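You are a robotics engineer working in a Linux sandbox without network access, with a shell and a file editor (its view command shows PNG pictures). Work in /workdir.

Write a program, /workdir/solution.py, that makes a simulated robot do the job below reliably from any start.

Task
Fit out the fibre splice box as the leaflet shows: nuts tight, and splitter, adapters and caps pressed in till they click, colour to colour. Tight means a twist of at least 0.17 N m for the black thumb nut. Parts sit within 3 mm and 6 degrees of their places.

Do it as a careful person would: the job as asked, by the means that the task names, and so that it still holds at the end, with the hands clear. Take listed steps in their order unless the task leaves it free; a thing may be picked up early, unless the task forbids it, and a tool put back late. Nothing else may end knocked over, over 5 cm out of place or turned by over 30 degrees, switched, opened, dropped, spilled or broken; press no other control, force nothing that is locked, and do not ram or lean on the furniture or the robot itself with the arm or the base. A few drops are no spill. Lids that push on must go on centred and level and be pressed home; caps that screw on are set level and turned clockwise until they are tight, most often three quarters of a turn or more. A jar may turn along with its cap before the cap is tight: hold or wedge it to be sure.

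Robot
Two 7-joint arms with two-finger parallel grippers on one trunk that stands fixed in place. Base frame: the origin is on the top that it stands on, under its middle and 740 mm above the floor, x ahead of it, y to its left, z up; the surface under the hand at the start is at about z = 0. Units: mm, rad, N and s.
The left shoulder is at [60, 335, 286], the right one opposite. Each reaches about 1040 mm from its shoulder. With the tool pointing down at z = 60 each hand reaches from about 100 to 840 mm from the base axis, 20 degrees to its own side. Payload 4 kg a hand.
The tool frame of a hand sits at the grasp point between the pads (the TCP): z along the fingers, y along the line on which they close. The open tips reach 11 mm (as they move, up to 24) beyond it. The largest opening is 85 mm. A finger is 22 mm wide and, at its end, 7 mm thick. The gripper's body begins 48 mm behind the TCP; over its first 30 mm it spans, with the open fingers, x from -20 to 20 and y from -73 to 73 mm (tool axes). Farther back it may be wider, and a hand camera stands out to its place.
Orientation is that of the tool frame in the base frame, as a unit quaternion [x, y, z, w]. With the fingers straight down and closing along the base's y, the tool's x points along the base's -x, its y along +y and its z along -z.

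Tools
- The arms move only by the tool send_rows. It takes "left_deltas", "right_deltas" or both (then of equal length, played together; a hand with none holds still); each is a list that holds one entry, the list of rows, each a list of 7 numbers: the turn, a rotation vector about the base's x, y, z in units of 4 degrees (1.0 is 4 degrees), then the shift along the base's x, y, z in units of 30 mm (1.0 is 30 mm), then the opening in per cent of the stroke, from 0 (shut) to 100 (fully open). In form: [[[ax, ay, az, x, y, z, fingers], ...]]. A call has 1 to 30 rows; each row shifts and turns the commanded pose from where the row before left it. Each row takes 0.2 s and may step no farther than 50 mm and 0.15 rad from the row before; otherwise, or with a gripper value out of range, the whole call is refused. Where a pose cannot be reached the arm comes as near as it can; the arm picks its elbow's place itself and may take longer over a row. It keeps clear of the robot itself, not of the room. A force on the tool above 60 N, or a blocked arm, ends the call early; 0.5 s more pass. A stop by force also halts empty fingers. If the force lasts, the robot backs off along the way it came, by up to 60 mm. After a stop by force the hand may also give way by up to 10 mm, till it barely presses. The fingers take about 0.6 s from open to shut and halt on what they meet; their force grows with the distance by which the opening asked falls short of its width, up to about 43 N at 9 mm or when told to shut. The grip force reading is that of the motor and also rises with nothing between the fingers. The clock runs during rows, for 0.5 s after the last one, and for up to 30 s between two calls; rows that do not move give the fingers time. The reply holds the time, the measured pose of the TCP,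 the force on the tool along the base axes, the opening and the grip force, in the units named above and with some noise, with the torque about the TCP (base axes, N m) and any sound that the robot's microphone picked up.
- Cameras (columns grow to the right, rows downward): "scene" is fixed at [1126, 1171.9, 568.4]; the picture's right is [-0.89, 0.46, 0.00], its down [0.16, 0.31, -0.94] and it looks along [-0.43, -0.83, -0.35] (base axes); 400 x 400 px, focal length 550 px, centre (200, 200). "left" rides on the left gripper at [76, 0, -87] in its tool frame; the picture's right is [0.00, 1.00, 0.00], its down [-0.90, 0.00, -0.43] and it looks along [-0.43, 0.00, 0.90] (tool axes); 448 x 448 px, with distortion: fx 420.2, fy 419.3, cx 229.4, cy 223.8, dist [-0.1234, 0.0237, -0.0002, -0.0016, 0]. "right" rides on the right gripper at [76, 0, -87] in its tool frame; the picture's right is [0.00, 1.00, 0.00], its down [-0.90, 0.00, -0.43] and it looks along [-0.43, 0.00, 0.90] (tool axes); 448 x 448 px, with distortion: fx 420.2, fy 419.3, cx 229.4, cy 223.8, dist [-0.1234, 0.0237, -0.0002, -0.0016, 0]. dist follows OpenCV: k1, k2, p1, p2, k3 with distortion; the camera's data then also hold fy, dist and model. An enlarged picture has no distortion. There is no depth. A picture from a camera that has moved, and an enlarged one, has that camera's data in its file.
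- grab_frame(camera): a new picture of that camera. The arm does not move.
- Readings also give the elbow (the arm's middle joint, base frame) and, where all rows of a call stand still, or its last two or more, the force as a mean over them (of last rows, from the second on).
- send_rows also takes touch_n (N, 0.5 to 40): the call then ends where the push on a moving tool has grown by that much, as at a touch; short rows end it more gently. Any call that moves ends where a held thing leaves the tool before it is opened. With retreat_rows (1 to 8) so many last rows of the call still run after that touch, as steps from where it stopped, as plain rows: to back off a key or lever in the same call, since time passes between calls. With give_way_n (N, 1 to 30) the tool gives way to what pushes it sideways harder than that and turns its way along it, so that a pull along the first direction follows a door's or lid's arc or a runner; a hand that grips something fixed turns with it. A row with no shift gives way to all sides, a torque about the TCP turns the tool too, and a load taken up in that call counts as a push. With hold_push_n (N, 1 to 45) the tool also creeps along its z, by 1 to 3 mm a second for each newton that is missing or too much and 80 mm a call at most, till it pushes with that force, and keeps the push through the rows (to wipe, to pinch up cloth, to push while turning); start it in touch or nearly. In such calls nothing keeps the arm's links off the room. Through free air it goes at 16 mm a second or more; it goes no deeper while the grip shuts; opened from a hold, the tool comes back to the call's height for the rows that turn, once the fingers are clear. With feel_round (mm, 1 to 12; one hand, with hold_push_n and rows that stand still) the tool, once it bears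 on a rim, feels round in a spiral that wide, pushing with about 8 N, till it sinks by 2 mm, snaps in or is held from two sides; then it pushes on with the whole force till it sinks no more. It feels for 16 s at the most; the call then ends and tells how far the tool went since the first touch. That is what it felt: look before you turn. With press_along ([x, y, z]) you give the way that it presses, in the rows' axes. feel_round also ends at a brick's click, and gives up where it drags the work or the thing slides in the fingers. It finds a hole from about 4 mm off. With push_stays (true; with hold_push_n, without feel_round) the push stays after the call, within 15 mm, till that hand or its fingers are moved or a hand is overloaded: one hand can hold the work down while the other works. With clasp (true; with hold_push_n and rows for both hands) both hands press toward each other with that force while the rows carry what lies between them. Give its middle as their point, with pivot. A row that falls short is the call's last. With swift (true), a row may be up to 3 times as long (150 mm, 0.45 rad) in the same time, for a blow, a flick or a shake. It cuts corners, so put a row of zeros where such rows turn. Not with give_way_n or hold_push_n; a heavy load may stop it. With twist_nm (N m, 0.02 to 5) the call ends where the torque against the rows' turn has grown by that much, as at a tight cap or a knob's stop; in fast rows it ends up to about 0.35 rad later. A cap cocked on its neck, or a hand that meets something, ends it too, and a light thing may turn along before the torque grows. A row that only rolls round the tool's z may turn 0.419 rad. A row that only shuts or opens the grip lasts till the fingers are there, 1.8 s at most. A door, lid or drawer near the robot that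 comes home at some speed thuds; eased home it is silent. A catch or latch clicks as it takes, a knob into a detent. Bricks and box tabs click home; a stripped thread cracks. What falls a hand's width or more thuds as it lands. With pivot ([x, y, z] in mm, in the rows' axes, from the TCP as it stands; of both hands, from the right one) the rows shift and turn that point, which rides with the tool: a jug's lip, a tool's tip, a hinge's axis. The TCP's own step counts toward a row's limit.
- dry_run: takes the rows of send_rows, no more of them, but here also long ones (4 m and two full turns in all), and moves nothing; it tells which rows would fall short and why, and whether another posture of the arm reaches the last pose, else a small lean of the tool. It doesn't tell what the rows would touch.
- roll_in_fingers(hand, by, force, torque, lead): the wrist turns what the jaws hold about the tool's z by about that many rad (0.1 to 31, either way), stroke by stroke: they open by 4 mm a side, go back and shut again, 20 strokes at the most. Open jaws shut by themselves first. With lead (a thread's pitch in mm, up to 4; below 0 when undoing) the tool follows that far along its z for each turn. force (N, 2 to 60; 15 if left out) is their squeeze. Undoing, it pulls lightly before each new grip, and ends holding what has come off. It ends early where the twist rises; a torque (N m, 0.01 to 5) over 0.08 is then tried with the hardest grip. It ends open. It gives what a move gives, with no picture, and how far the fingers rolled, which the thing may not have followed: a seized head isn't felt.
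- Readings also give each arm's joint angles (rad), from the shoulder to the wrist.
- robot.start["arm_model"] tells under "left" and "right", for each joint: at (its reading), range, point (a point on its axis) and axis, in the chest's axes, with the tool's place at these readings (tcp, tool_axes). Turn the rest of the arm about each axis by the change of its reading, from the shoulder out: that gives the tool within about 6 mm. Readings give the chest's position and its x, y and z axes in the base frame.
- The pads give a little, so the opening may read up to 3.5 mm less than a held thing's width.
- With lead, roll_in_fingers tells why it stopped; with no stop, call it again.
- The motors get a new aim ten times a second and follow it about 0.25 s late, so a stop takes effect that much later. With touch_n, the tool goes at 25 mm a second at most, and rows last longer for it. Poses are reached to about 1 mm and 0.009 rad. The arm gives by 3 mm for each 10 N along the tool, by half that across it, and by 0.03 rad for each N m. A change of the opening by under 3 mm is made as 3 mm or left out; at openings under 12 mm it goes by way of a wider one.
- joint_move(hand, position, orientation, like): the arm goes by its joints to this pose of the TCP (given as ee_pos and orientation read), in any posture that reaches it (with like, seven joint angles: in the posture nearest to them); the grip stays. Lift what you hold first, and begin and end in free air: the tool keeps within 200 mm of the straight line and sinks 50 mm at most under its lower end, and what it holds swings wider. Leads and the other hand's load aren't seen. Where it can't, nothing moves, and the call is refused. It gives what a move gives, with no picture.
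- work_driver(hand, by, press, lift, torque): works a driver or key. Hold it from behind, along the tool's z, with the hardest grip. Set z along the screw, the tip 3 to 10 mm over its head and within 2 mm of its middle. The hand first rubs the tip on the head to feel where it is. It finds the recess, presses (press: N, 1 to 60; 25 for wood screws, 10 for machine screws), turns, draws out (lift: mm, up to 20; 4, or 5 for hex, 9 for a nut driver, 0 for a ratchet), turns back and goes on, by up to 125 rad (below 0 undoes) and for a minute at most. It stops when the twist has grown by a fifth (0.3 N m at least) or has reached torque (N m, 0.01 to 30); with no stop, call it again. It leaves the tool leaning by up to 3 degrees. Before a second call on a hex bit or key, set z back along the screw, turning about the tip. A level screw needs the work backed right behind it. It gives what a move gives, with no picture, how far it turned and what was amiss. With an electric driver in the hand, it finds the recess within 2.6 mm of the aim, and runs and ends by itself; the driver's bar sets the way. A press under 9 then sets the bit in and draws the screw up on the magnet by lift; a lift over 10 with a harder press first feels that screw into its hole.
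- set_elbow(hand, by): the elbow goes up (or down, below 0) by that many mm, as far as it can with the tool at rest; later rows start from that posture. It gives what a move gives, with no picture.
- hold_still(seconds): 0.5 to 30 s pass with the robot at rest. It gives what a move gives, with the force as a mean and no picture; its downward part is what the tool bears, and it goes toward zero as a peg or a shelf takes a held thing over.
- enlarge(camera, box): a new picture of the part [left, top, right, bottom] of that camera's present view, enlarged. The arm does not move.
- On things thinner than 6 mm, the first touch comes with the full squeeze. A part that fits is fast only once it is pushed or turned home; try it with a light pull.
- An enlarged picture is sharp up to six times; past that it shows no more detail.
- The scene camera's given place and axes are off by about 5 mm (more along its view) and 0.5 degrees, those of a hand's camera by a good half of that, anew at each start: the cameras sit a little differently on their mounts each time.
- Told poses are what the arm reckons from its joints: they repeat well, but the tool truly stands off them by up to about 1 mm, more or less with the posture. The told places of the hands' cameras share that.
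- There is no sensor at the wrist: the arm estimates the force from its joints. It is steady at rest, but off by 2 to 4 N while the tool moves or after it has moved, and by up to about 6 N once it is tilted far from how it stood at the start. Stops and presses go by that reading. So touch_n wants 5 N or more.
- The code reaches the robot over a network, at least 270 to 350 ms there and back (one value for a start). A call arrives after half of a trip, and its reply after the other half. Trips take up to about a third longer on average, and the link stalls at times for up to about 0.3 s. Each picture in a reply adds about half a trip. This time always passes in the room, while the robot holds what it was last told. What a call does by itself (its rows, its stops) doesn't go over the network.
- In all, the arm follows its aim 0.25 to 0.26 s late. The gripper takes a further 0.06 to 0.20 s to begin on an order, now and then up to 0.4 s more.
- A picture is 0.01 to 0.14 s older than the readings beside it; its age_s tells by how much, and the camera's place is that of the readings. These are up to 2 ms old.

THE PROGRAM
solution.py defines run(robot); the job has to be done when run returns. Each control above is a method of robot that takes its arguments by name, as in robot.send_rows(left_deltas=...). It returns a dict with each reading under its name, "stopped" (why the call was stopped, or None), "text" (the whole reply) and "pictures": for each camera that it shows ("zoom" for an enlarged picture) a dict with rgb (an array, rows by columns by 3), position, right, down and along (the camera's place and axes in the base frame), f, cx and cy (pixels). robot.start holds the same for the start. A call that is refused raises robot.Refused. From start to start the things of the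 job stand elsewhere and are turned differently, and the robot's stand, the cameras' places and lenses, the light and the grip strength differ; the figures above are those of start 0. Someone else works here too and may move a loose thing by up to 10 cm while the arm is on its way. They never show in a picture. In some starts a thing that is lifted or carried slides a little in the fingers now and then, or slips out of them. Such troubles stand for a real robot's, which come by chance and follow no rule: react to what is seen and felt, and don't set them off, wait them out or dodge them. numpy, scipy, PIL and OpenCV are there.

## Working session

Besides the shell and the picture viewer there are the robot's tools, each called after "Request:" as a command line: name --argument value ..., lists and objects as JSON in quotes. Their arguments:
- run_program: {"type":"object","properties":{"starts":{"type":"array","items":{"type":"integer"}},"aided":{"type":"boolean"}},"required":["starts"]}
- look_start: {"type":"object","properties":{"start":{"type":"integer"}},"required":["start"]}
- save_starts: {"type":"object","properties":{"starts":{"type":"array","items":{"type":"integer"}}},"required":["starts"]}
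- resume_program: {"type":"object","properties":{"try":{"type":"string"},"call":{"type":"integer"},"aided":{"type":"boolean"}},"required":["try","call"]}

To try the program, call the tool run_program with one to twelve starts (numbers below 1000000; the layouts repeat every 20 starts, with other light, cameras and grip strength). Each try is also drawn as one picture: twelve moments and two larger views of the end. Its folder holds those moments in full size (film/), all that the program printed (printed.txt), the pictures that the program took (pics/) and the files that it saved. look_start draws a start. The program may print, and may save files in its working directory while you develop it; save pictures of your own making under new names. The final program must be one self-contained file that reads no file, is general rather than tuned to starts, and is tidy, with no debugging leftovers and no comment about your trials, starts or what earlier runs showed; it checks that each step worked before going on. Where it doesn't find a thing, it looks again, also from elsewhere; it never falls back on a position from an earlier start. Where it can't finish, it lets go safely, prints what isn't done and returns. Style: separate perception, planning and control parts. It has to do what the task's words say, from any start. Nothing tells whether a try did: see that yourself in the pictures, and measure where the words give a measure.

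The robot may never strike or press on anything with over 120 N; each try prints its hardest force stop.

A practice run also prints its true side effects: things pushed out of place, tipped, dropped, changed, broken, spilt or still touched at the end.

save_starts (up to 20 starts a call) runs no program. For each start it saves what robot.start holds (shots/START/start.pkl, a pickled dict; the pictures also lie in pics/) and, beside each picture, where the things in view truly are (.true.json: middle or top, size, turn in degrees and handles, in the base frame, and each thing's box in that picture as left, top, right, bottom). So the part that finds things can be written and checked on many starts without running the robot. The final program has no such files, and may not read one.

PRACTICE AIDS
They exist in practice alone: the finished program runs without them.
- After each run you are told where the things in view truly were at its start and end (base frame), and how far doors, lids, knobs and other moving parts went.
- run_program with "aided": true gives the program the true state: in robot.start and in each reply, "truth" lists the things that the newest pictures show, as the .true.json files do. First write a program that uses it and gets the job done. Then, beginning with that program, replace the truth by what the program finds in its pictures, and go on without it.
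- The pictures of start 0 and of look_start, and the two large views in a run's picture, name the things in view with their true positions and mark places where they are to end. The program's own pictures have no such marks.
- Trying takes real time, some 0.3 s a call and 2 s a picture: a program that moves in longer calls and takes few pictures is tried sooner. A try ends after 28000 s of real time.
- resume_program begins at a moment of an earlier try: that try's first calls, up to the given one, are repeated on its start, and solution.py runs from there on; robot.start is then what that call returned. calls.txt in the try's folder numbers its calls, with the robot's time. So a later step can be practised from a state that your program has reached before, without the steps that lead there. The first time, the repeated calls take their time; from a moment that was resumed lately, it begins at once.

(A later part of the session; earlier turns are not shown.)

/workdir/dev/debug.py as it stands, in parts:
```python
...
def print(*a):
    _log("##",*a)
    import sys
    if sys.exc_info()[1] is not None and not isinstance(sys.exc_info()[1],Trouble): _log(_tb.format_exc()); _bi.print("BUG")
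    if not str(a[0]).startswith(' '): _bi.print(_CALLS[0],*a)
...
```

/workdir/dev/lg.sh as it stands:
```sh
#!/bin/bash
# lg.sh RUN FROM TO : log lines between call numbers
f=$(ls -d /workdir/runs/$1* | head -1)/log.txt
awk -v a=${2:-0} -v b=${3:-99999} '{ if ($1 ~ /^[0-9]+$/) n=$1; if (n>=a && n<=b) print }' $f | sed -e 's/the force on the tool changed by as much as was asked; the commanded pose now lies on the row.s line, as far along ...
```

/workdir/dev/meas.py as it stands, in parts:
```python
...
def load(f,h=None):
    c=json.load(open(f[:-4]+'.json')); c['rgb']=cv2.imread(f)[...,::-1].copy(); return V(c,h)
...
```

```bash
cd /workdir; W=200 dev/lg.sh 030_start235 636 830 | grep -v "^      err\|fit fit_held" | head -90
```

```text
637 1409s l 13  [529.9, 289.1, 106.3] F [-0.4, -0.2, -0.9] gap 26.8 0.2
638 1411s l 3  [529.8, 289.0, 106.2] F [-0.3, -0.3, -0.9] gap 0.0 29.4
## Trying again: the grommet left the fingers.
640 1412s l 2  [529.7, 289.7, 125.6] F [0.1, -1.3, 0.5] gap 0.0 29.6
642 1415s l 6  [504.9, 138.0, 124.6] F [-1.3, -0.1, 0.7] gap 26.8 0.2
643 1416s l set_elbow {'by': 52.06232123221321} [505.3, 138.3, 124.9] F [-2.0, 0.1, 0.3] gap 26.8 0.0 left hand out of reach, approached as far as the arm can: row 1
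     fit measure_box 644 [0.9 0.4 0.3] [ 0.   0.  -0.2] support 0.87 
     fit is_on_seat 644 [-0.4 -0.7  0.3] [ 0.2 -0.  -0.5] support 0.15 like 0.34
646 1421s l 15  [524.7, 258.9, 240.4] F [-0.7, -1.5, -0.6] gap 85.2 0.1
649 1426s l 18  [558.4, 299.0, 239.8] F [-2.2, -1.3, 0.7] gap 85.2 0.1
650 1428s l set_elbow {'by': 72.70665161475449} [558.5, 299.1, 240.1] F [-0.5, -0.3, -0.1] gap 85.2 0.1 left hand out of reach, approached as far as the arm can: row 1
653 1432s l 10  [553.3, 269.7, 240.0] F [-0.5, -1.0, -0.1] gap 85.2 0.0
   stock [647, 651, 654] 1 [('grommet', [516.0, 329.0, 13.0])]
   fallen [647, 651, 654] grommet [530. 289.  20.] 160 (515.9,328.7,13.0 y81.0 z[0. 0. 1.]) -> (515.1,328.8,11.1 y-99.9 z[-0.98  0.17 -0.01]) [('TRUE', [515.0, 329.0, 12.0], 80.0, 90)]
657 1442s l 6  [518.1, 292.0, 112.7] F [-0.1, -0.1, 0.7] gap 85.2 0.1
658 1445s l set_elbow {'by': 51.556997068902774} [518.4, 292.1, 112.8] F [-1.2, -1.5, -0.6] gap 85.2 0.1
661 1448s l 4  [531.1, 361.2, 112.5] F [-1.1, -0.3, 0.2] gap 85.2 0.0
   fallen [647, 651, 654, 659, 662] grommet [515. 329.  11.] 20 (515.1,328.8,11.1 y-99.9 z[-0.98  0.17 -0.01]) -> (515.2,329.0,11.4 y-100.2 z[-0.98  0.18 -0.01]) [('TRUE', [515.0, 329.0, 12.0], 80.0, 
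   pick left  w 15 play 14 cost 0.0 (525.9,327.1,28.1 y-10.2 z[ 0.01 -0.   -1.  ])
665 1463s l 4  [525.6, 327.0, 78.0] F [-0.7, -0.7, 0.8] gap 29.2 0.0
666 1465s l 2  [526.2, 327.4, 56.0] F [-1.8, -0.8, 1.0] gap 29.2 0.1
667 1467s l 8 {'touch_n': 8} [525.6, 327.6, 27.6] F [0.4, -1.5, 0.1] gap 29.2 0.0
668 1468s l 1  [525.7, 327.5, 27.8] F [0.3, -1.6, -0.5] gap 15.2 36.8
   held 669 [-0.2 -0.5 -0.2] [ 0.3  1.  -0. ] moved 0.5 1.0 (515.1,329.5,11.6 y-100.2 z[-0.98  0.18 -0.03]) [('TRUE', [515.0, 330.0, 12.0], 80.0, 90)]
670 1471s l 4  [525.5, 327.0, 83.2] F [-1.2, -0.4, -0.4] gap 14.8 36.8
671 dry left hand would fall short: row 14, 15, 16, 17, 18, 19 (row 14: joint 6, 7 at its end (1 is at the shoulder); short by 5.0 mm and 0.07 rad; another posture of the arm reaches the last pose)
672 dry left hand would fall short: row 15, 16, 17, 18, 19 (row 15: joint 6, 7 at its end (1 is at the shoulder); short by 12.0 mm and 0.105 rad; another posture of the arm reaches the last pose)
673 dry left hand would fall short: row 19, 20, 21, 22, 23, 24 (row 19: joint 6, 7 at its end (1 is at the shoulder); short by 5.0 mm and 0.105 rad; another posture of the arm reaches the last pose)
674 dry left hand would fall short: row 19, 20, 21, 22, 23, 24 (row 19: joint 6, 7 at its end (1 is at the shoulder); short by 5.0 mm and 0.035 rad; another posture of the arm reaches the last pose)
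675 dry left hand would fall short: row 17, 18 (row 17: joint 7 at its end (1 is at the shoulder); short by 6.0 mm and 0.087 rad; another posture of the arm reaches the last pose)
676 dry left hand would fall short: row 17, 18 (row 17: joint 7 at its end (1 is at the shoulder); short by 12.0 mm and 0.087 rad; another posture of the arm reaches the last pose)
677 dry left hand would fall short: row 21, 22, 23 (row 21: joint 7 at its end (1 is at the shoulder); short by 3.0 mm and 0.052 rad; another posture of the arm reaches the last pose)
678 dry left hand would fall short: row 22, 23 (row 22: joint 7 at its end (1 is at the shoulder); short by 13.0 mm and 0.105 rad; another posture of the arm reaches the last pose)
679 dry left hand would fall short: row 15, 16, 17, 18, 19 (row 15: joint 6, 7 at its end (1 is at the shoulder); short by 4.0 mm and 0.052 rad; another posture of the arm reaches the last pose)
680 dry left hand would fall short: row 15, 16, 17, 18, 19 (row 15: joint 6, 7 at its end (1 is at the shoulder); short by 3.0 mm and 0.017 rad; another posture of the arm reaches the last pose)
681 dry left hand would fall short: row 20, 21, 22, 23, 24 (row 20: joint 6, 7 at its end (1 is at the shoulder); short by 4.0 mm and 0.087 rad; another posture of the arm reaches the last pose)
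682 dry left hand would fall short: row 20, 21, 22, 23, 24 (row 20: joint 6, 7 at its end (1 is at the shoulder); short by 5.0 mm and 0.035 rad; another posture of the arm reaches the last pose)
683 dry left hand would fall short: row 14, 15, 16, 17, 18, 19 (row 14: joint 6, 7 at its end (1 is at the shoulder); short by 5.0 mm and 0.07 rad; another posture of the arm reaches the last pose)
684 dry left hand would fall short: row 15, 16, 17, 18, 19 (row 15: joint 6, 7 at its end (1 is at the shoulder); short by 12.0 mm and 0.105 rad; another posture of the arm reaches the last pose)
685 dry left hand would fall short: row 19, 20, 21, 22, 23, 24 (row 19: joint 6, 7 at its end (1 is at the shoulder); short by 5.0 mm and 0.105 rad; another posture of the arm reaches the last pose)
686 dry left hand would fall short: row 19, 20, 21, 22, 23, 24 (row 19: joint 6, 7 at its end (1 is at the shoulder); short by 5.0 mm and 0.035 rad; another posture of the arm reaches the last pose)
687 dry left hand would fall short: row 17, 18 (row 17: joint 7 at its end (1 is at the shoulder); short by 6.0 mm and 0.087 rad; another posture of the arm reaches the last pose)
688 dry left hand would fall short: row 17, 18 (row 17: joint 7 at its end (1 is at the shoulder); short by 12.0 mm and 0.087 rad; another posture of the arm reaches the last pose)
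689 dry left hand would fall short: row 21, 22, 23 (row 21: joint 7 at its end (1 is at the shoulder); short by 3.0 mm and 0.052 rad; another posture of the arm reaches the last pose)
690 dry left hand would fall short: row 22, 23 (row 22: joint 7 at its end (1 is at the shoulder); short by 13.0 mm and 0.105 rad; another posture of the arm reaches the last pose)
691 dry left hand would fall short: row 15, 16, 17, 18, 19 (row 15: joint 6, 7 at its end (1 is at the shoulder); short by 4.0 mm and 0.052 rad; another posture of the arm reaches the last pose)
692 dry left hand would fall short: row 15, 16, 17, 18, 19 (row 15: joint 6, 7 at its end (1 is at the shoulder); short by 3.0 mm and 0.017 rad; another posture of the arm reaches the last pose)
693 dry left hand would fall short: row 20, 21, 22, 23, 24 (row 20: joint 6, 7 at its end (1 is at the shoulder); short by 4.0 mm and 0.087 rad; another posture of the arm reaches the last pose)
694 dry left hand would fall short: row 20, 21, 22, 23, 24 (row 20: joint 6, 7 at its end (1 is at the shoulder); short by 5.0 mm and 0.035 rad; another posture of the arm reaches the last pose)
695 dry left hand would fall short: row 14, 15, 16, 17, 18, 19 (row 14: joint 6, 7 at its end (1 is at the shoulder); short by 5.0 mm and 0.07 rad; another posture of the arm reaches the last pose)
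696 dry left hand would fall short: row 15, 16, 17, 18, 19 (row 15: joint 6, 7 at its end (1 is at the shoulder); short by 12.0 mm and 0.105 rad; another posture of the arm reaches the last pose)
697 dry left hand would fall short: row 19, 20, 21, 22, 23, 24 (row 19: joint 6, 7 at its end (1 is at the shoulder); short by 5.0 mm and 0.105 rad; another posture of the arm reaches the last pose)
698 dry left hand would fall short: row 19, 20, 21, 22, 23, 24 (row 19: joint 6, 7 at its end (1 is at the shoulder); short by 5.0 mm and 0.035 rad; another posture of the arm reaches the last pose)
699 dry left hand would fall short: row 17, 18 (row 17: joint 7 at its end (1 is at the shoulder); short by 6.0 mm and 0.087 rad; another posture of the arm reaches the last pose)
700 dry left hand would fall short: row 17, 18 (row 17: joint 7 at its end (1 is at the shoulder); short by 12.0 mm and 0.087 rad; another posture of the arm reaches the last pose)
701 dry left hand would fall short: row 21, 22, 23 (row 21: joint 7 at its end (1 is at the shoulder); short by 3.0 mm and 0.052 rad; another posture of the arm reaches the last pose)
702 dry left hand would fall short: row 22, 23 (row 22: joint 7 at its end (1 is at the shoulder); short by 13.0 mm and 0.105 rad; another posture of the arm reaches the last pose)
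703 dry left hand would fall short: row 15, 16, 17, 18, 19 (row 15: joint 6, 7 at its end (1 is at the shoulder); short by 4.0 mm and 0.052 rad; another posture of the arm reaches the last pose)
704 dry left hand would fall short: row 15, 16, 17, 18, 19 (row 15: joint 6, 7 at its end (1 is at the shoulder); short by 3.0 mm and 0.017 rad; another posture of the arm reaches the last pose)
705 dry left hand would fall short: row 20, 21, 22, 23, 24 (row 20: joint 6, 7 at its end (1 is at the shoulder); short by 4.0 mm and 0.087 rad; another posture of the arm reaches the last pose)
706 dry left hand would fall short: row 20, 21, 22, 23, 24 (row 20: joint 6, 7 at its end (1 is at the shoulder); short by 5.0 mm and 0.035 rad; another posture of the arm reaches the last pose)
707 dry left hand would fall short: row 9, 10, 11, 12, 13, 14, 15, 16, 17, 18, 19 (row 9: joint 7 at its end (1 is at the shoulder); short by 8.0 mm and 0.052 rad; another posture of the arm reaches t
708 dry left hand would fall short: row 10, 11, 12, 13, 14, 15, 16, 17, 18, 19, 20 (row 10: joint 7 at its end (1 is at the shoulder); short by 10.0 mm and 0.035 rad; another posture of the arm reache
709 dry left hand would fall short: row 12, 13, 14, 15, 16, 17, 18, 19, 20, 21, 22 (row 12: joint 7 at its end (1 is at the shoulder); short by 29.0 mm and 0.105 rad; another posture of the arm reache
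710 dry left hand would fall short: row 13, 14, 15, 16, 17, 18, 19, 20, 21, 22, 23 (row 13: joint 7 at its end (1 is at the shoulder); short by 27.0 mm and 0.105 rad; another posture of the arm reache
711 dry left hand would fall short: row 9, 10, 11, 12, 13, 14, 15, 16, 17, 18, 19 (row 9: joint 7 at its end (1 is at the shoulder); short by 26.0 mm and 0.105 rad; another posture of the arm reaches 
712 dry left hand would fall short: row 10, 11, 12, 13, 14, 15, 16, 17, 18, 19, 20 (row 10: joint 7 at its end (1 is at the shoulder); short by 27.0 mm and 0.105 rad; another posture of the arm reache
713 dry left hand would fall short: row 11, 12, 13, 14, 15, 16, 17, 18, 19, 20, 21, 22 (row 11: joint 7 at its end (1 is at the shoulder); short by 17.0 mm and 0.07 rad; another posture of the arm rea
714 dry left hand would fall short: row 12, 13, 14, 15, 16, 17, 18, 19, 20, 21, 22, 23 (row 12: joint 7 at its end (1 is at the shoulder); short by 21.0 mm and 0.087 rad; another posture of the arm re
715 dry left hand would fall short: row 10, 11, 12, 13, 14, 15, 16, 17, 18, 19 (row 10: joint 7 at its end (1 is at the shoulder); short by 25.0 mm and 0.087 rad; another posture of the arm reaches th
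716 dry left hand would fall short: row 11, 12, 13, 14, 15, 16, 17, 18, 19, 20 (row 11: joint 7 at its end (1 is at the shoulder); short by 25.0 mm and 0.07 rad; another posture of the arm reaches the
717 dry left hand would fall short: row 12, 13, 14, 15, 16, 17, 18, 19, 20, 21, 22 (row 12: joint 7 at its end (1 is at the shoulder); short by 17.0 mm and 0.052 rad; another posture of the arm reache
718 dry left hand would fall short: row 13, 14, 15, 16, 17, 18, 19, 20, 21, 22, 23 (row 13: joint 7 at its end (1 is at the shoulder); short by 15.0 mm and 0.052 rad; another posture of the arm reache
720 dry left hand would fall short: row 9, 10, 11, 12, 13, 14 (row 9: joint 7 at its end (1 is at the shoulder); short by 6.0 mm and 0.105 rad; another posture of the arm reaches the last pose)
721 dry left hand would fall short: row 12, 13, 14, 15, 16, 17, 18 (row 12: joint 6, 7 at its end (1 is at the shoulder); short by 13.0 mm and 0.105 rad; another posture of the arm reaches the last po
722 dry left hand would fall short: row 14, 15, 16, 17, 18, 19, 20, 21, 22, 23, 24 (row 14: joint 7 at its end (1 is at the shoulder); short by 7.0 mm and 0.122 rad; another posture of the arm reaches
723 dry left hand would fall short: row 17, 18, 19, 20, 21, 22, 23, 24, 25, 26, 27, 28 (row 17: joint 6, 7 at its end (1 is at the shoulder); short by 13.0 mm and 0.105 rad; another posture of the arm
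724 dry left hand would fall short: row 9, 10, 11, 12, 13, 14, 15, 16 (row 9: joint 7 at its end (1 is at the shoulder); short by 4.0 mm and 0.087 rad; another posture of the arm reaches the last pose
725 dry left hand would fall short: row 10, 11, 12, 13, 14, 15, 16, 17, 18 (row 10: joint 7 at its end (1 is at the shoulder); short by 4.0 mm and 0.035 rad; another posture of the arm reaches the las
726 dry left hand would fall short: row 14, 15, 16, 17, 18, 19, 20, 21, 22, 23, 24, 25, 26 (row 14: joint 7 at its end (1 is at the shoulder); short by 4.0 mm and 0.087 rad; another posture of the arm
727 dry left hand would fall short: row 15, 16, 17, 18, 19, 20, 21, 22, 23, 24, 25, 26, 27, 28 (row 15: joint 6, 7 at its end (1 is at the shoulder); short by 4.0 mm and 0.035 rad; another posture of 
728 dry left hand would fall short: row 9, 10, 11, 12, 13, 14, 15, 16, 17, 18 (row 9: joint 7 at its end (1 is at the shoulder); short by 3.0 mm and 0.087 rad; another posture of the arm reaches the l
729 dry left hand would fall short: row 9, 10, 11, 12, 13, 14, 15, 16, 17, 18 (row 9: joint 7 at its end (1 is at the shoulder); short by 4.0 mm and 0.035 rad; another posture of the arm reaches the l
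730 dry left hand would fall short: row 14, 15, 16, 17, 18, 19, 20, 21, 22, 23, 24, 25, 26, 27, 28 (row 14: joint 6, 7 at its end (1 is at the shoulder); short by 5.0 mm and 0.07 rad; another posture 
731 dry left hand would fall short: row 14, 15, 16, 17, 18, 19, 20, 21, 22, 23, 24, 25, 26, 27, 28 (row 14: joint 6, 7 at its end (1 is at the shoulder); short by 3.0 mm and 0.035 rad; another posture
733 1497s l 14  [607.1, 348.8, 82.9] F [-1.4, -2.3, 0.9] gap 14.8 36.3
734 1499s l 3  [607.4, 348.9, 47.4] F [0.2, 0.3, 0.4] gap 14.8 36.9
735 1502s l 11 {'touch_n': 6} [607.6, 349.0, 28.0] F [-0.4, -2.0, 0.4] gap 14.8 37.1 stopped in row 11: TOUCH
736 1504s l 1  [607.6, 349.0, 27.9] F [-0.3, -2.0, 0.1] gap 26.8 0.0
738 1506s l 4  [606.8, 348.1, 82.6] F [0.4, -0.7, -0.4] gap 26.8 0.1
```

```bash
cd /workdir; W=210 dev/lg.sh 030_start235 738 2430 | grep "pick\|##\|recognise\|fallen\|held \|hand_over\|set_elbow" | grep -v "fit fit_held" | (head -14; echo ...; tail -32); grep -c "dry" runs/030_start235/log.txt; sed -n '668,672p' runs/030_start235/calls.txt | cut -c1-400; W=200 dev/lg.sh 030_start235 650 670 | grep -A1 "^6[57][08]"
```

```text
   recognise [742, 745] grommet [610. 360.  12.] (610.8,359.7,11.2 y164.5 z[0.27 0.96 0.  ]) [('TRUE', [610.0, 360.0, 12.0], -16.0, 90)]
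   pick left  w 15 play 14 cost 0.0 (607.8,349.1,27.8 y-105.5 z[ 0.  0. -1.])
   held 752 [-0.3 -0.2 -0.2] [ 0.4  1.5 -0. ] moved 0.4 1.5 (611.1,359.9,11.4 y164.6 z[ 0.27  0.96 -0.03]) [('TRUE', [611.0, 360.0, 12.0], -15.0, 90)]
   recognise [826, 829] grommet [610. 360.  12.] (610.3,359.2,11.3 y165.1 z[0.26 0.97 0.  ]) [('TRUE', [610.0, 360.0, 12.0], -15.0, 90)]
   pick left  w 15 play 14 cost 0.0 (607.4,348.5,27.9 y-104.9 z[ 0.  0. -1.])
   held 836 [-0.6 -0.   0.1] [-0.1 -0.3  0.2] moved 0.6 0.3 (610.5,359.8,11.2 y164.9 z[0.26 0.97 0.  ]) [('TRUE', [610.0, 360.0, 12.0], -14.0, 90)]
   recognise [910, 913] grommet [610. 360.  12.] (610.1,359.6,11.4 y165.5 z[0.25 0.97 0.  ]) [('TRUE', [610.0, 360.0, 12.0], -15.0, 90)]
   pick left  w 15 play 14 cost 0.0 (607.3,348.9,27.9 y-104.5 z[ 0.  0. -1.])
   held 920 [-0.1 -0.1 -0.2] [0.2 1.5 0. ] moved 0.2 1.5 (610.2,359.6,11.6 y165.5 z[ 0.25  0.97 -0.03]) [('TRUE', [610.0, 360.0, 12.0], -15.0, 90)]
## Trying again: the grommet could not be turned the right way.
   recognise [1019, 1022] grommet [610.9 360.6  13. ] (610.8,360.6,11.5 y165.3 z[0.25 0.97 0.  ]) [('TRUE', [610.0, 361.0, 12.0], -15.0, 90)]
   pick left  w 15 play 14 cost 0.0 (608.0,349.9,28.1 y-104.7 z[ 0.  0. -1.])
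   held 1029 [-0.3  0.1  0. ] [-0.   2.5  0. ] moved 0.3 2.5 (610.7,360.8,11.5 y165.2 z[ 0.25  0.97 -0.04]) [('TRUE', [610.0, 361.0, 12.0], -15.0, 90)]
   recognise [1103, 1106] grommet [570. 380.  12.] (570.3,380.2,11.4 y164.9 z[0.26 0.97 0.  ]) [('TRUE', [570.0, 381.0, 12.0], -15.0, 90)]
...
   recognise [1854, 1857] grommet [570. 380.  12.] (569.9,379.8,11.1 y-15.1 z[-0.26 -0.97  0.  ]) [('TRUE', [569.0, 380.0, 12.0], -15.0, 90)]
   recognise [1861, 1864] grommet [569.9 379.8  11.1] (569.7,380.0,11.4 y164.8 z[0.26 0.97 0.  ]) [('TRUE', [569.0, 380.0, 12.0], -15.0, 90)]
   recognise [1868, 1871] grommet [569.7 380.   11.4] (569.7,379.9,11.2 y164.9 z[0.26 0.97 0.  ]) [('TRUE', [569.0, 380.0, 12.0], -15.0, 90)]
   pick left  w 15 play 14 cost 0.0 (566.8,369.2,27.8 y-105.1 z[ 0.  0. -1.])
   held 1878 [-0.3  0.2 -0.2] [-0.2  2.2  0. ] moved 0.4 2.2 (569.6,380.2,11.4 y164.8 z[ 0.26  0.96 -0.04]) [('TRUE', [569.0, 380.0, 12.0], -15.0, 90)]
   recognise [1951, 1954] grommet [570. 380.  12.] (569.6,379.4,11.6 y164.9 z[0.26 0.97 0.  ]) [('TRUE', [569.0, 380.0, 12.0], -15.0, 90)]
   pick left  w 15 play 14 cost 0.0 (566.7,368.8,28.1 y-105.1 z[ 0.  0. -1.])
   held 1961 [-0.8  0.1  0. ] [ 0.1 -0.1  0. ] moved 0.8 0.1 (569.7,380.2,11.5 y164.8 z[0.26 0.97 0.  ]) [('TRUE', [569.0, 380.0, 12.0], -15.0, 90)]
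## Trying again: the grommet could not be turned the right way.
2035 2324s l set_elbow {'by': 92.6115994434482} [389.3, 100.3, 340.1] F [0.7, -1.1, 0.8] gap 85.2 0.0 left hand out of reach, approached as far as the arm can: row 1
2048 2342s l set_elbow {'by': 53.757035180733624} [449.6, 329.6, 340.2] F [0.8, -0.3, 0.8] gap 85.2 0.0
   recognise [2074, 2077] grommet [570.2 379.   12.9] (570.6,379.3,11.9 y165.0 z[0.26 0.97 0.  ]) [('TRUE', [570.0, 380.0, 12.0], -15.0, 90)]
   pick left  w 15 play 14 cost 0.0 (567.7,368.6,28.5 y-105.0 z[ 0.  0. -1.])
   held 2084 [-0.   0.1  0.2] [0.2 0.4 0.1] moved 0.3 0.4 (570.5,379.3,11.7 y165.0 z[ 0.26  0.97 -0.01]) [('TRUE', [570.0, 380.0, 12.0], -15.0, 90)]
   recognise [2158, 2161] grommet [570. 380.  12.] (570.5,380.5,11.5 y164.8 z[0.26 0.97 0.  ]) [('TRUE', [570.0, 381.0, 12.0], -15.0, 90)]
   pick left  w 15 play 14 cost 0.0 (567.6,369.9,28.1 y-105.2 z[ 0.  0. -1.])
   held 2168 [ 0.1 -0.3 -0. ] [0.2 0.5 0.1] moved 0.3 0.5 (570.7,380.3,11.6 y164.7 z[ 0.26  0.96 -0.01]) [('TRUE', [570.0, 381.0, 12.0], -15.0, 90)]
   recognise [2242, 2245] grommet [570. 380.  12.] (569.4,379.7,11.3 y165.4 z[0.25 0.97 0.  ]) [('TRUE', [569.0, 380.0, 12.0], -15.0, 90)]
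   pick left  w 15 play 14 cost 0.0 (566.6,369.1,27.8 y-104.6 z[ 0. -0. -1.])
   held 2252 [-0.7  0.1  0. ] [0.2 1.  0. ] moved 0.7 1.0 (569.4,380.4,11.3 y165.4 z[ 0.25  0.97 -0.02]) [('TRUE', [569.0, 380.0, 12.0], -14.0, 90)]
   recognise [2325, 2328] grommet [570. 380.  12.] (570.1,378.3,12.7 y165.2 z[-0.  0.  1.]) [('TRUE', [570.0, 380.0, 12.0], -15.0, 90)]
   pick left  w 15 play 14 cost 0.0 (570.1,378.3,30.3 y-104.8 z[ 0. -0. -1.])
   held 2335 [0.3 0.2 0.2] [ 0.7 -0.3 -0.1] moved 0.4 0.8 (569.8,378.1,12.6 y165.3 z[-0.02 -0.    1.  ]) [('TRUE', [570.0, 380.0, 12.0], -14.0, 90)]
2339 2560s l set_elbow {'by': 57.46330576290518} [505.3, 138.8, 125.2] F [1.6, -0.9, 0.4] gap 15.2 37.0 left hand out of reach, approached as far as the arm can: row 1
   held 2340 [-0.7  0.9  0.3] [ 0.1  1.2 -0.1] moved 1.2 1.2 (504.9,137.5,107.0 y-92.7 z[-0.02  0.01  1.  ]) [('TRUE', [504.0, 139.0, 107.0], 88.0, 90)]
2372 2611s l set_elbow {'by': 48.855940960025464} [507.8, 140.4, 125.5] F [0.3, -2.2, 1.0] gap 14.8 36.6 left hand out of reach, approached as far as the arm can: row 1
   held 2373 [0.9 0.2 0.5] [ 0.3  0.9 -0.1] moved 1.1 0.9 (508.0,138.8,106.9 y-92.6 z[-0.02  0.    1.  ]) [('TRUE', [506.0, 140.0, 107.0], 87.0, 89)]
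## Trying again: the grommet does not go in.
## SKIP grommet
2403 2660s l set_elbow {'by': 51.2890416721624} [506.7, 139.8, 124.8] F [0.2, -1.3, 0.0] gap 14.8 37.5 left hand out of reach, approached as far as the arm can: row 1
## DROP grommet (534.5,245.4,89.3 y-138.1 z[-0.01  0.    1.  ]) speed 70 box [236. -43.  89.]
## Not done: blue adapter, green adapter, red adapter, yellow adapter, blue cap, green cap, red cap, yellow cap
1164
668 1468.5 s send_rows
669 1468.8 s enlarge
670 1470.8 s send_rows
671 1471.2 s dry_run
672 1471.5 s dry_run
650 1428s l set_elbow {'by': 72.70665161475449} [558.5, 299.1, 240.1] F [-0.5, -0.3, -0.1] gap 85.2 0.1 left hand out of reach, approached as far as the arm can: row 1
653 1432s l 10  [553.3, 269.7, 240.0] F [-0.5, -1.0, -0.1] gap 85.2 0.0
--
658 1445s l set_elbow {'by': 51.556997068902774} [518.4, 292.1, 112.8] F [-1.2, -1.5, -0.6] gap 85.2 0.1
661 1448s l 4  [531.1, 361.2, 112.5] F [-1.1, -0.3, 0.2] gap 85.2 0.0
--
670 1471s l 4  [525.5, 327.0, 83.2] F [-1.2, -0.4, -0.4] gap 14.8 36.8
      err [-0.4 -0.1  0.1] [ 0.3 -0.1 -0.4] elbow [313. 231. 607.] sag 19 lean 1 link 100
```

```bash
cd /workdir; for r in runs/030* runs/029*; do echo -n "$(basename $r):$(grep -c ' dry ' $r/log.txt) "; done; echo; python3 - <<'E'
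import pickle
s=pickle.load(open('/workdir/shots/0/start.pkl','rb'))
for h in ('left','right'): print(h,s['arm_model'][h]['range'])
E
```

```text
030_start220:0 030_start223:1 030_start224:0 030_start226:6 030_start228:0 030_start229:0 030_start230:0 030_start231:0 030_start234:0 030_start235:1164 030_start238:0 030_start239:4 029_start192:0 029_start193:12 029_start194:0 029_start195:0 029_start196:0 029_start197:0 029_start198:0 029_start199:4 029_start201:0 029_start202:4 029_start205:0 029_start207:0 
left [[-3.05433, 3.05433], [-2.19911, 2.19911], [-3.05433, 3.05433], [0.03491, 2.53073], [-3.05433, 3.05433], [-2.04204, 2.04204], [-3.05433, 3.05433]]
right [[-3.05433, 3.05433], [-2.19911, 2.19911], [-3.05433, 3.05433], [0.03491, 2.53073], [-3.05433, 3.05433], [-2.04204, 2.04204], [-3.05433, 3.05433]]
```

```bash
cd /workdir; grep -n "dry\|out of reach\|joint_move\|DONE\| Q " runs/030_start235/log.txt | cut -c1-200 | head -30; ls runs/030_start235 runs/030_start235/pics | head -30
```

```text
86:##   DONE blue cassette 173
120:##   DONE orange cassette 212
152:##   DONE green cassette 250
251:##   DONE cover 403
296:##   DONE thumb nut 633
406:##   DONE thumb nut 963
534:##   DONE drum 1140
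589:509 1212s l set_elbow {'by': 69.3745726508796} [493.4, 51.4, 125.8] F [-0.3, -0.4, 0.8] gap 72.0 0.0 left hand out of reach, approached as far as the arm can: row 1
595:514 dry left hand would fall short: row 16 (row 16: joint 6, 7 at its end (1 is at the shoulder); short by 2.0 mm and 0.07 rad; another posture of the arm reaches the last pose)
596:515 dry left hand would fall short: row 16 (row 16: joint 6, 7 at its end (1 is at the shoulder); short by 10.0 mm and 0.052 rad; another posture of the arm reaches the last pose)
597:516 dry left hand would fall short: row 16 (row 16: joint 6, 7 at its end (1 is at the shoulder); short by 2.0 mm and 0.07 rad; another posture of the arm reaches the last pose)
598:517 dry left hand would fall short: row 16 (row 16: joint 6, 7 at its end (1 is at the shoulder); short by 10.0 mm and 0.052 rad; another posture of the arm reaches the last pose)
602:522 dry left hand would fall short: row 6, 7, 8, 9, 10, 11 (row 6: joint 6, 7 at its end (1 is at the shoulder); short by 2.0 mm and 0.122 rad; another posture of the arm reaches the last pose)
603:523 dry left hand would fall short: row 9, 10, 11 (row 9: joint 6, 7 at its end (1 is at the shoulder); short by 30.0 mm and 0.105 rad; another posture of the arm reaches the last pose)
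604:524 dry left hand would fall short: row 6, 7, 8, 9, 10, 11 (row 6: joint 6, 7 at its end (1 is at the shoulder); short by 2.0 mm and 0.122 rad; another posture of the arm reaches the last pose)
605:525 dry left hand would fall short: row 9, 10, 11 (row 9: joint 6, 7 at its end (1 is at the shoulder); short by 30.0 mm and 0.105 rad; another posture of the arm reaches the last pose)
682:##   DONE splitter 1335
702:605 dry left hand would fall short: row 21, 22 (row 21: joint 7 at its end (1 is at the shoulder); short by 16.0 mm and 0.07 rad; another posture of the arm reaches the last pose)
703:606 dry left hand would fall short: row 15, 16, 17 (row 15: joint 7 at its end (1 is at the shoulder); short by 9.0 mm and 0.07 rad; another posture of the arm reaches the last pose)
704:607 dry left hand would fall short: row 24, 25, 26 (row 24: joint 7 at its end (1 is at the shoulder); short by 16.0 mm and 0.07 rad; another posture of the arm reaches the last pose)
705:608 dry left hand would fall short: row 17, 18, 19, 20, 21 (row 17: joint 7 at its end (1 is at the shoulder); short by 12.0 mm and 0.07 rad; another posture of the arm reaches the last pose)
721:##   DONE grommet 1381
748:643 1416s l set_elbow {'by': 52.06232123221321} [505.3, 138.3, 124.9] F [-2.0, 0.1, 0.3] gap 26.8 0.0 left hand out of reach, approached as far as the arm can: row 1
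755:650 1428s l set_elbow {'by': 72.70665161475449} [558.5, 299.1, 240.1] F [-0.5, -0.3, -0.1] gap 85.2 0.1 left hand out of reach, approached as far as the arm can: row 1
778:671 dry left hand would fall short: row 14, 15, 16, 17, 18, 19 (row 14: joint 6, 7 at its end (1 is at the shoulder); short by 5.0 mm and 0.07 rad; another posture of the arm reaches the last pose
779:672 dry left hand would fall short: row 15, 16, 17, 18, 19 (row 15: joint 6, 7 at its end (1 is at the shoulder); short by 12.0 mm and 0.105 rad; another posture of the arm reaches the last pose)
780:673 dry left hand would fall short: row 19, 20, 21, 22, 23, 24 (row 19: joint 6, 7 at its end (1 is at the shoulder); short by 5.0 mm and 0.105 rad; another posture of the arm reaches the last pos
781:674 dry left hand would fall short: row 19, 20, 21, 22, 23, 24 (row 19: joint 6, 7 at its end (1 is at the shoulder); short by 5.0 mm and 0.035 rad; another posture of the arm reaches the last pos
782:675 dry left hand would fall short: row 17, 18 (row 17: joint 7 at its end (1 is at the shoulder); short by 6.0 mm and 0.087 rad; another posture of the arm reaches the last pose)
783:676 dry left hand would fall short: row 17, 18 (row 17: joint 7 at its end (1 is at the shoulder); short by 12.0 mm and 0.087 rad; another posture of the arm reaches the last pose)
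runs/030_start235:
calls.txt
film
film.png
fits.pk
log.txt
pics
printed.txt
solution.py
stock1012.pk
stock181.pk
stock2067.pk
stock301.pk
stock390.pk
stock528.pk
stock65.pk
stock654.pk
views.pk

runs/030_start235/pics:
000_left.json
000_left.png
000_right.json
000_right.png
000_scene.json
000_scene.png
009_zoom.json
009_zoom.png
012_zoom.json
012_zoom.png
```

```bash
cd /workdir; W=260 dev/lg.sh 030_start239 1245 1425 | grep "pick\|##\|recognise\|fallen\|held \|touch_n" | grep -v "fit fit_held"; echo; W=260 dev/lg.sh 030_start238 910 1132 | grep "pick\|##\|recognise\|fallen\|held \|touch_n\| 1  \[" | grep -v "fit fit_held"
```

```text
## DROP red cap (467.6,-92.7,104.4 y-84.8 z[0. 0. 1.]) speed 69 box [ 36. -57. 104.]
## Trying again: the red cap left the fingers.
   fallen [1281, 1284, 1287] red cap [ 465. -106.   20.] 160 (465.3,-106.5,20.0 y0.0 z[0. 0. 1.]) -> (392.3,-68.3,15.8 y-156.0 z[-0.41  0.91  0.  ]) [('TRUE', [393.0, -68.0, 17.0], -155.0, 90)]
   fallen [1281, 1284, 1287, 1291] red cap [392. -68.  16.] 20 (392.3,-68.3,15.8 y-156.0 z[-0.41  0.91  0.  ]) -> (392.6,-68.4,16.1 y-154.3 z[-0.43  0.9  -0.01]) [('TRUE', [393.0, -68.0, 17.0], -155.0, 90)]
## DRAG red cap (392.6,-68.4,16.1 y-154.3 z[-0.43  0.9  -0.01]) box [ 0. 14. 16.] ('left', '(395.3,-77.1,50.4 y-75.0 z[-0.  0. -1.])', array([ -0., -22.,   0.]))
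1299 2534s l 11 {'touch_n': 6} [396.0, -77.2, 51.6] F [0.0, -0.5, 3.1] gap 0.0 24.4 stopped in row 9: TOUCH
1300 2536s l 10 {'touch_n': 20} [396.5, -99.8, 50.0] F [0.1, 0.9, 2.0] gap 0.0 23.8
## Trying again: the red cap could not be taken hold of where it lay.
   fallen [1309, 1312, 1315] red cap [393. -68.  20.] 160 (392.6,-68.4,20.0 y0.0 z[0. 0. 1.]) -> (391.8,-70.2,16.3 y117.9 z[ 0.88  0.47 -0.  ]) [('TRUE', [392.0, -70.0, 16.0], -157.0, 90)]
   fallen [1309, 1312, 1315, 1319, 1322] red cap [392. -70.  16.] 20 (391.8,-70.2,16.3 y117.9 z[ 0.88  0.47 -0.  ]) -> (391.8,-70.3,16.1 y-156.6 z[-0.4   0.92 -0.01]) [('TRUE', [392.0, -70.0, 16.0], -157.0, 90)]
## DRAG red cap (391.8,-70.3,16.1 y-156.6 z[-0.4   0.92 -0.01]) box [-2. 13. 16.] ('left', '(392.3,-71.3,50.4 y-45.0 z[-0.  0. -1.])', array([  6., -21.,   0.]))
1330 2600s l 11 {'touch_n': 6} [392.3, -72.0, 50.7] F [0.6, 1.5, 0.7] gap 0.0 24.5 stopped in row 10: TOUCH
1331 2603s l 10 {'touch_n': 20} [397.6, -93.3, 50.4] F [-0.2, -0.2, 4.9] gap 0.0 24.7
## Trying again: the red cap could not be taken hold of where it lay.
   fallen [1340, 1343, 1346] red cap [392. -70.  20.] 160 (391.8,-70.3,20.0 y0.0 z[0. 0. 1.]) -> (391.8,-71.5,15.3 y-157.9 z[-0.38  0.93 -0.  ]) [('TRUE', [393.0, -71.0, 16.0], -156.0, 90)]
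   fallen [1340, 1343, 1346, 1350] red cap [392. -71.  15.] 20 (391.8,-71.5,15.3 y-157.9 z[-0.38  0.93 -0.  ]) -> (392.3,-71.3,15.5 y-155.8 z[-0.41  0.91  0.  ]) [('TRUE', [393.0, -71.0, 16.0], -156.0, 90)]
## DRAG red cap (392.3,-71.3,15.5 y-155.8 z[-0.41  0.91  0.  ]) box [-2. 12. 16.] ('left', '(392.3,-71.3,49.8 y-45.0 z[-0.  0. -1.])', array([  6., -21.,   0.]))
1358 2660s l 13 {'touch_n': 6} [391.8, -70.4, 83.6] F [-0.2, 2.4, 4.0] gap 0.0 20.0 stopped in row 2: TOUCH
1359 2663s l 10 {'touch_n': 20} [397.9, -92.4, 80.9] F [1.9, 2.3, 0.1] gap 0.0 24.7
## Trying again: the red cap could not be taken hold of where it lay.
   fallen [1399, 1402, 1405] red cap [392. -71.  20.] 160 (392.3,-71.3,20.0 y0.0 z[0. 0. 1.]) -> (392.0,-71.0,16.0 y23.8 z[-0.4   0.92  0.04]) [('TRUE', [393.0, -71.0, 16.0], -156.0, 90)]
   fallen [1399, 1402, 1405, 1409, 1412] red cap [392. -71.  16.] 20 (392.0,-71.0,16.0 y23.8 z[-0.4   0.92  0.04]) -> (392.2,-70.7,16.1 y-155.5 z[ 0.41 -0.91 -0.04]) [('TRUE', [393.0, -71.0, 16.0], -156.0, 90)]
## DRAG red cap (392.2,-70.7,16.1 y-155.5 z[ 0.41 -0.91 -0.04]) box [-2. 13. 16.] ('left', '(394.9,-74.5,50.7 y-60.0 z[-0.  0. -1.])', array([  6., -21.,   0.]))
1420 2765s l 11 {'touch_n': 6} [395.2, -74.9, 50.6] F [0.0, 1.3, 1.0] gap 0.0 20.3 stopped in row 11: TOUCH
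1421 2768s l 10 {'touch_n': 20} [402.3, -98.2, 50.9] F [3.5, -1.7, 4.8] gap 0.0 24.1
## Trying again: the red cap could not be taken hold of where it lay.
## SKIP red cap

## DROP red adapter (526.0,33.8,96.9 y71.9 z[-0.   -0.26  0.96]) speed 68 box [122. -31.  97.]
## Trying again: the red adapter left the fingers.
   fallen [923, 926, 929] red adapter [531.   4.  20.] 160 (495.1,103.7,12.2 y163.4 z[0.29 0.96 0.  ]) -> (494.7,103.8,11.0 y-18.4 z[-0.32 -0.95 -0.02]) [('TRUE', [494.0, 104.0, 12.0], -18.0, 90)]
   recognise [933, 936] red adapter [495.1 103.7  12.2] (494.7,103.8,11.8 y-18.0 z[-0.31 -0.95  0.  ]) [('TRUE', [494.0, 104.0, 12.0], -18.0, 90)]
   fallen [933, 936] red adapter [495. 104.  12.] 20 (494.7,103.8,11.8 y-18.0 z[-0.31 -0.95  0.  ]) -> (494.7,103.8,11.7 y-18.0 z[-0.31 -0.95  0.01]) [('TRUE', [494.0, 104.0, 12.0], -18.0, 90)]
   recognise [940, 943] red adapter [494.7 103.8  11.8] (494.5,103.8,11.9 y-18.0 z[-0.31 -0.95 -0.  ]) [('TRUE', [494.0, 104.0, 12.0], -18.0, 90)]
   fallen [940, 943] red adapter [495. 104.  12.] 20 (494.5,103.8,11.9 y-18.0 z[-0.31 -0.95 -0.  ]) -> (494.5,103.8,11.9 y-18.0 z[-0.31 -0.95 -0.  ]) [('TRUE', [494.0, 104.0, 12.0], -18.0, 90)]
   pick left  w 35 play 14 cost 4.0 (494.5,103.7,31.2 y-18.0 z[ 0.  0. -1.])
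948 1880s l 8 {'touch_n': 8} [493.9, 103.6, 37.9] F [0.0, -2.6, 3.4] gap 49.3 0.0 stopped in row 8: TOUCH
## Trying again: the red adapter did not come between the fingers.
   recognise [990, 993] red adapter [495.4 103.6  12.2] (494.5,103.5,12.1 y-18.0 z[-0.31 -0.95  0.  ]) [('TRUE', [494.0, 104.0, 12.0], -18.0, 90)]
   fallen [990, 993] red adapter [495. 104.  12.] 20 (494.5,103.5,12.1 y-18.0 z[-0.31 -0.95  0.  ]) -> (494.5,103.5,12.0 y-18.0 z[-0.31 -0.95  0.01]) [('TRUE', [494.0, 104.0, 12.0], -18.0, 90)]
   recognise [1000, 1003] red adapter [494.5 103.5  12.1] (495.0,104.2,12.0 y-17.9 z[-0.31 -0.95 -0.  ]) [('TRUE', [494.0, 104.0, 12.0], -18.0, 90)]
   fallen [1000, 1003] red adapter [494. 104.  12.] 20 (495.0,104.2,12.0 y-17.9 z[-0.31 -0.95 -0.  ]) -> (495.0,104.2,12.0 y-17.7 z[-0.3  -0.95  0.01]) [('TRUE', [494.0, 104.0, 12.0], -18.0, 90)]
   pick right  w 35 play 14 cost 4.0 (495.0,104.1,31.3 y-17.9 z[ 0.  0. -1.])
1008 1971s r 8 {'touch_n': 8} [496.1, 106.6, 37.5] F [-0.5, 2.3, 8.1] gap 49.9 2.2
1009 1972s r 1  [495.3, 104.4, 38.0] F [-1.4, 2.7, 0.4] gap 49.3 0.1
## Trying again: the red adapter did not come between the fingers.
   fallen [1017, 1020, 1023] red adapter [495. 104.  20.] 160 (494.6,103.5,12.2 y-16.5 z[-0.28 -0.96 -0.  ]) -> (494.6,103.8,11.5 y-17.1 z[-0.29 -0.96 -0.02]) [('TRUE', [494.0, 104.0, 12.0], -18.0, 90)]
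   recognise [1030, 1033] red adapter [494.6 103.5  12.2] (495.1,103.7,12.2 y-18.2 z[-0.31 -0.95 -0.  ]) [('TRUE', [494.0, 104.0, 12.0], -18.0, 90)]
   fallen [1030, 1033] red adapter [495. 104.  12.] 20 (495.1,103.7,12.2 y-18.2 z[-0.31 -0.95 -0.  ]) -> (495.1,103.7,12.1 y-18.1 z[-0.31 -0.95 -0.02]) [('TRUE', [494.0, 104.0, 12.0], -18.0, 90)]
   pick right  w 35 play 14 cost 4.0 (495.1,103.6,31.5 y161.8 z[ 0.  0. -1.])
1038 2028s r 8 {'touch_n': 8} [496.3, 106.7, 37.1] F [-0.8, 2.0, 7.8] gap 50.6 2.0
1039 2029s r 1  [495.2, 104.0, 38.5] F [-0.3, 1.2, 3.4] gap 49.3 0.3
## Trying again: the red adapter did not come between the fingers.
   fallen [1047, 1050, 1053] red adapter [495. 104.  20.] 160 (494.7,103.7,12.1 y-18.0 z[-0.31 -0.95 -0.  ]) -> (494.6,103.8,11.3 y-18.4 z[-0.32 -0.95 -0.01]) [('TRUE', [494.0, 104.0, 12.0], -18.0, 90)]
   recognise [1057, 1060] red adapter [494.7 103.7  12.1] (494.6,103.5,11.9 y-17.9 z[-0.31 -0.95 -0.  ]) [('TRUE', [494.0, 104.0, 12.0], -18.0, 90)]
   fallen [1057, 1060] red adapter [495. 104.  12.] 20 (494.6,103.5,11.9 y-17.9 z[-0.31 -0.95 -0.  ]) -> (494.6,103.6,11.9 y-17.7 z[-0.3  -0.95  0.  ]) [('TRUE', [494.0, 104.0, 12.0], -18.0, 90)]
## DRAG red adapter (494.6,103.5,11.9 y-17.9 z[-0.31 -0.95 -0.  ]) box [187.  10.  12.] ('left', '(494.8,104.0,48.0 y-165.0 z[ 0.  0. -1.])', array([12.,  0.,  0.]))
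1064 2080s l 1  [494.3, 104.6, 132.5] F [1.3, -0.5, 3.2] gap 0.0 30.6
1066 2085s l 11 {'touch_n': 6} [495.3, 104.1, 47.4] F [2.0, -0.1, 1.6] gap 0.0 30.8 stopped in row 11: TOUCH
1067 2087s l 6 {'touch_n': 20} [507.7, 102.3, 48.0] F [-0.9, -2.0, 6.4] gap 0.0 30.2
## Trying again: the red adapter could not be taken hold of where it lay.
   recognise [1099, 1102] red adapter [496.2 105.5  12.3] (500.4,103.8,12.2 y-17.7 z[-0.3  -0.95 -0.  ]) [('TRUE', [500.0, 104.0, 12.0], -18.0, 90)]
   fallen [1099, 1102] red adapter [496. 105.  12.] 20 (500.4,103.8,12.2 y-17.7 z[-0.3  -0.95 -0.  ]) -> (500.4,103.9,12.2 y-17.4 z[-0.3  -0.95  0.01]) [('TRUE', [500.0, 104.0, 12.0], -18.0, 90)]
   pick left  w 35 play 14 cost 4.0 (500.4,103.8,31.5 y-17.7 z[ 0.  0. -1.])
1107 2148s l 8 {'touch_n': 8} [500.4, 104.0, 32.0] F [0.4, -0.9, 0.8] gap 49.3 0.0
1108 2150s l 1  [500.7, 104.0, 31.5] F [0.7, -0.4, 0.8] gap 34.9 38.2
   held 1109 [-0.4  0.4 -0.1] [0.  0.5 0. ] moved 0.6 0.0 (499.9,103.6,12.3 y-17.8 z[-0.3  -0.95 -0.  ]) [('TRUE', [500.0, 104.0, 12.0], -18.0, 90)]
   held 1117 [ 0.1 -0.  -0.2] [-0.  -0.1 -0. ] moved 0.2 0.0 (469.7,220.3,110.2 y0.0 z[ 0.   -0.71  0.71]) [('TRUE', [470.0, 221.0, 110.0], -19.0, 45)]
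1120 2170s r 8 {'touch_n': 8} [470.1, 207.5, 125.2] F [2.1, -3.1, 0.2] gap 34.6 0.1
1121 2172s r 1  [470.0, 207.4, 125.2] F [2.1, -2.8, 0.3] gap 23.7 37.7
1122 2173s l 1  [470.5, 234.2, 123.2] F [2.4, 1.2, 1.8] gap 48.6 0.0
   held 1124 [-0.   0.1  0.1] [-0.3 -0.4  0. ] moved 0.2 0.5 (470.3,222.0,110.6 y-0.0 z[-0.   -0.7   0.71]) [('TRUE', [470.0, 221.0, 110.0], -19.0, 45)]
1131 2185s r 18  [502.7, 89.6, 124.6] F [0.2, 1.9, 0.4] gap 0.0 30.3 stopped in row 5: the held thing left the tool; the commanded pose is now the measured one
## Trying again: the red adapter left the fingers.
## SKIP red adapter
```

```bash
cd /workdir; wc -l src/*; cat dev/build.sh; cat dev/ed.py; ls; ls dev | head -100
```

```text
    95 src/00_head.py
   250 src/10_shapes.py
   665 src/20_perception.py
   444 src/30_planning.py
   731 src/40_control.py
  2185 total
#!/bin/bash
cd /workdir
if [ "$1" = final ]; then cat src/*.py > solution.py; else cat src/*.py dev/debug.py $1 > solution.py; fi
python3 -c "import ast;ast.parse(open('solution.py').read())" && wc -l solution.py
P,L,C,S='/workdir/src/20_perception.py','/workdir/src/30_planning.py','/workdir/src/40_control.py','/workdir/src/10_shapes.py'
D='/workdir/dev/debug.py'
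def sub(f,a,b):
    s=open(f).read(); assert s.count(a)==1,(f,a,s.count(a)); open(f,'w').write(s.replace(a,b))
def cut(f,a,b,new):
    """replace from the start of a up to (not including) b"""
    s=open(f).read(); assert s.count(a)==1,(a,s.count(a)); i=s.index(a); j=s.index(b,i+len(a)) if b else len(s); open(f,'w').write(s[:i]+new+s[j:])
dev
pics
runs
shots
solution.py
src
start0
a.py
b.py
build.sh
cal0.pkl
cal1.pkl
cases.pk
col.py
debug.py
e.py
ed.py
found
lg.sh
lib.py
lib_old.py
m1.py
m2.py
m3.py
m4.py
meas.py
mini.py
mkcases.py
mkrec.py
mont.py
rec.pk
show.py
show2.py
src_020
src_021
src_022
src_024
src_025
src_027
src_028
src_029
src_030
sv.py
t1.py
t10.py
t11.py
t12.py
t13.py
t14.py
t15.py
t16.py
t17.py
t18.py
t19.py
t2.py
t20.py
t21.py
t22.py
t23.py
t24.py
t25.py
t26.py
t27.py
t28.py
t29.py
t3.py
t30.py
t31.py
t32.py
t33.py
t34.py
t35.py
t4.py
t5.py
t6.py
t7.py
t8.py
t9.py
tmp_motion.py
x_drop.py
x_elbow.py
x_pos.py
x_press.py
x_sub.py
```

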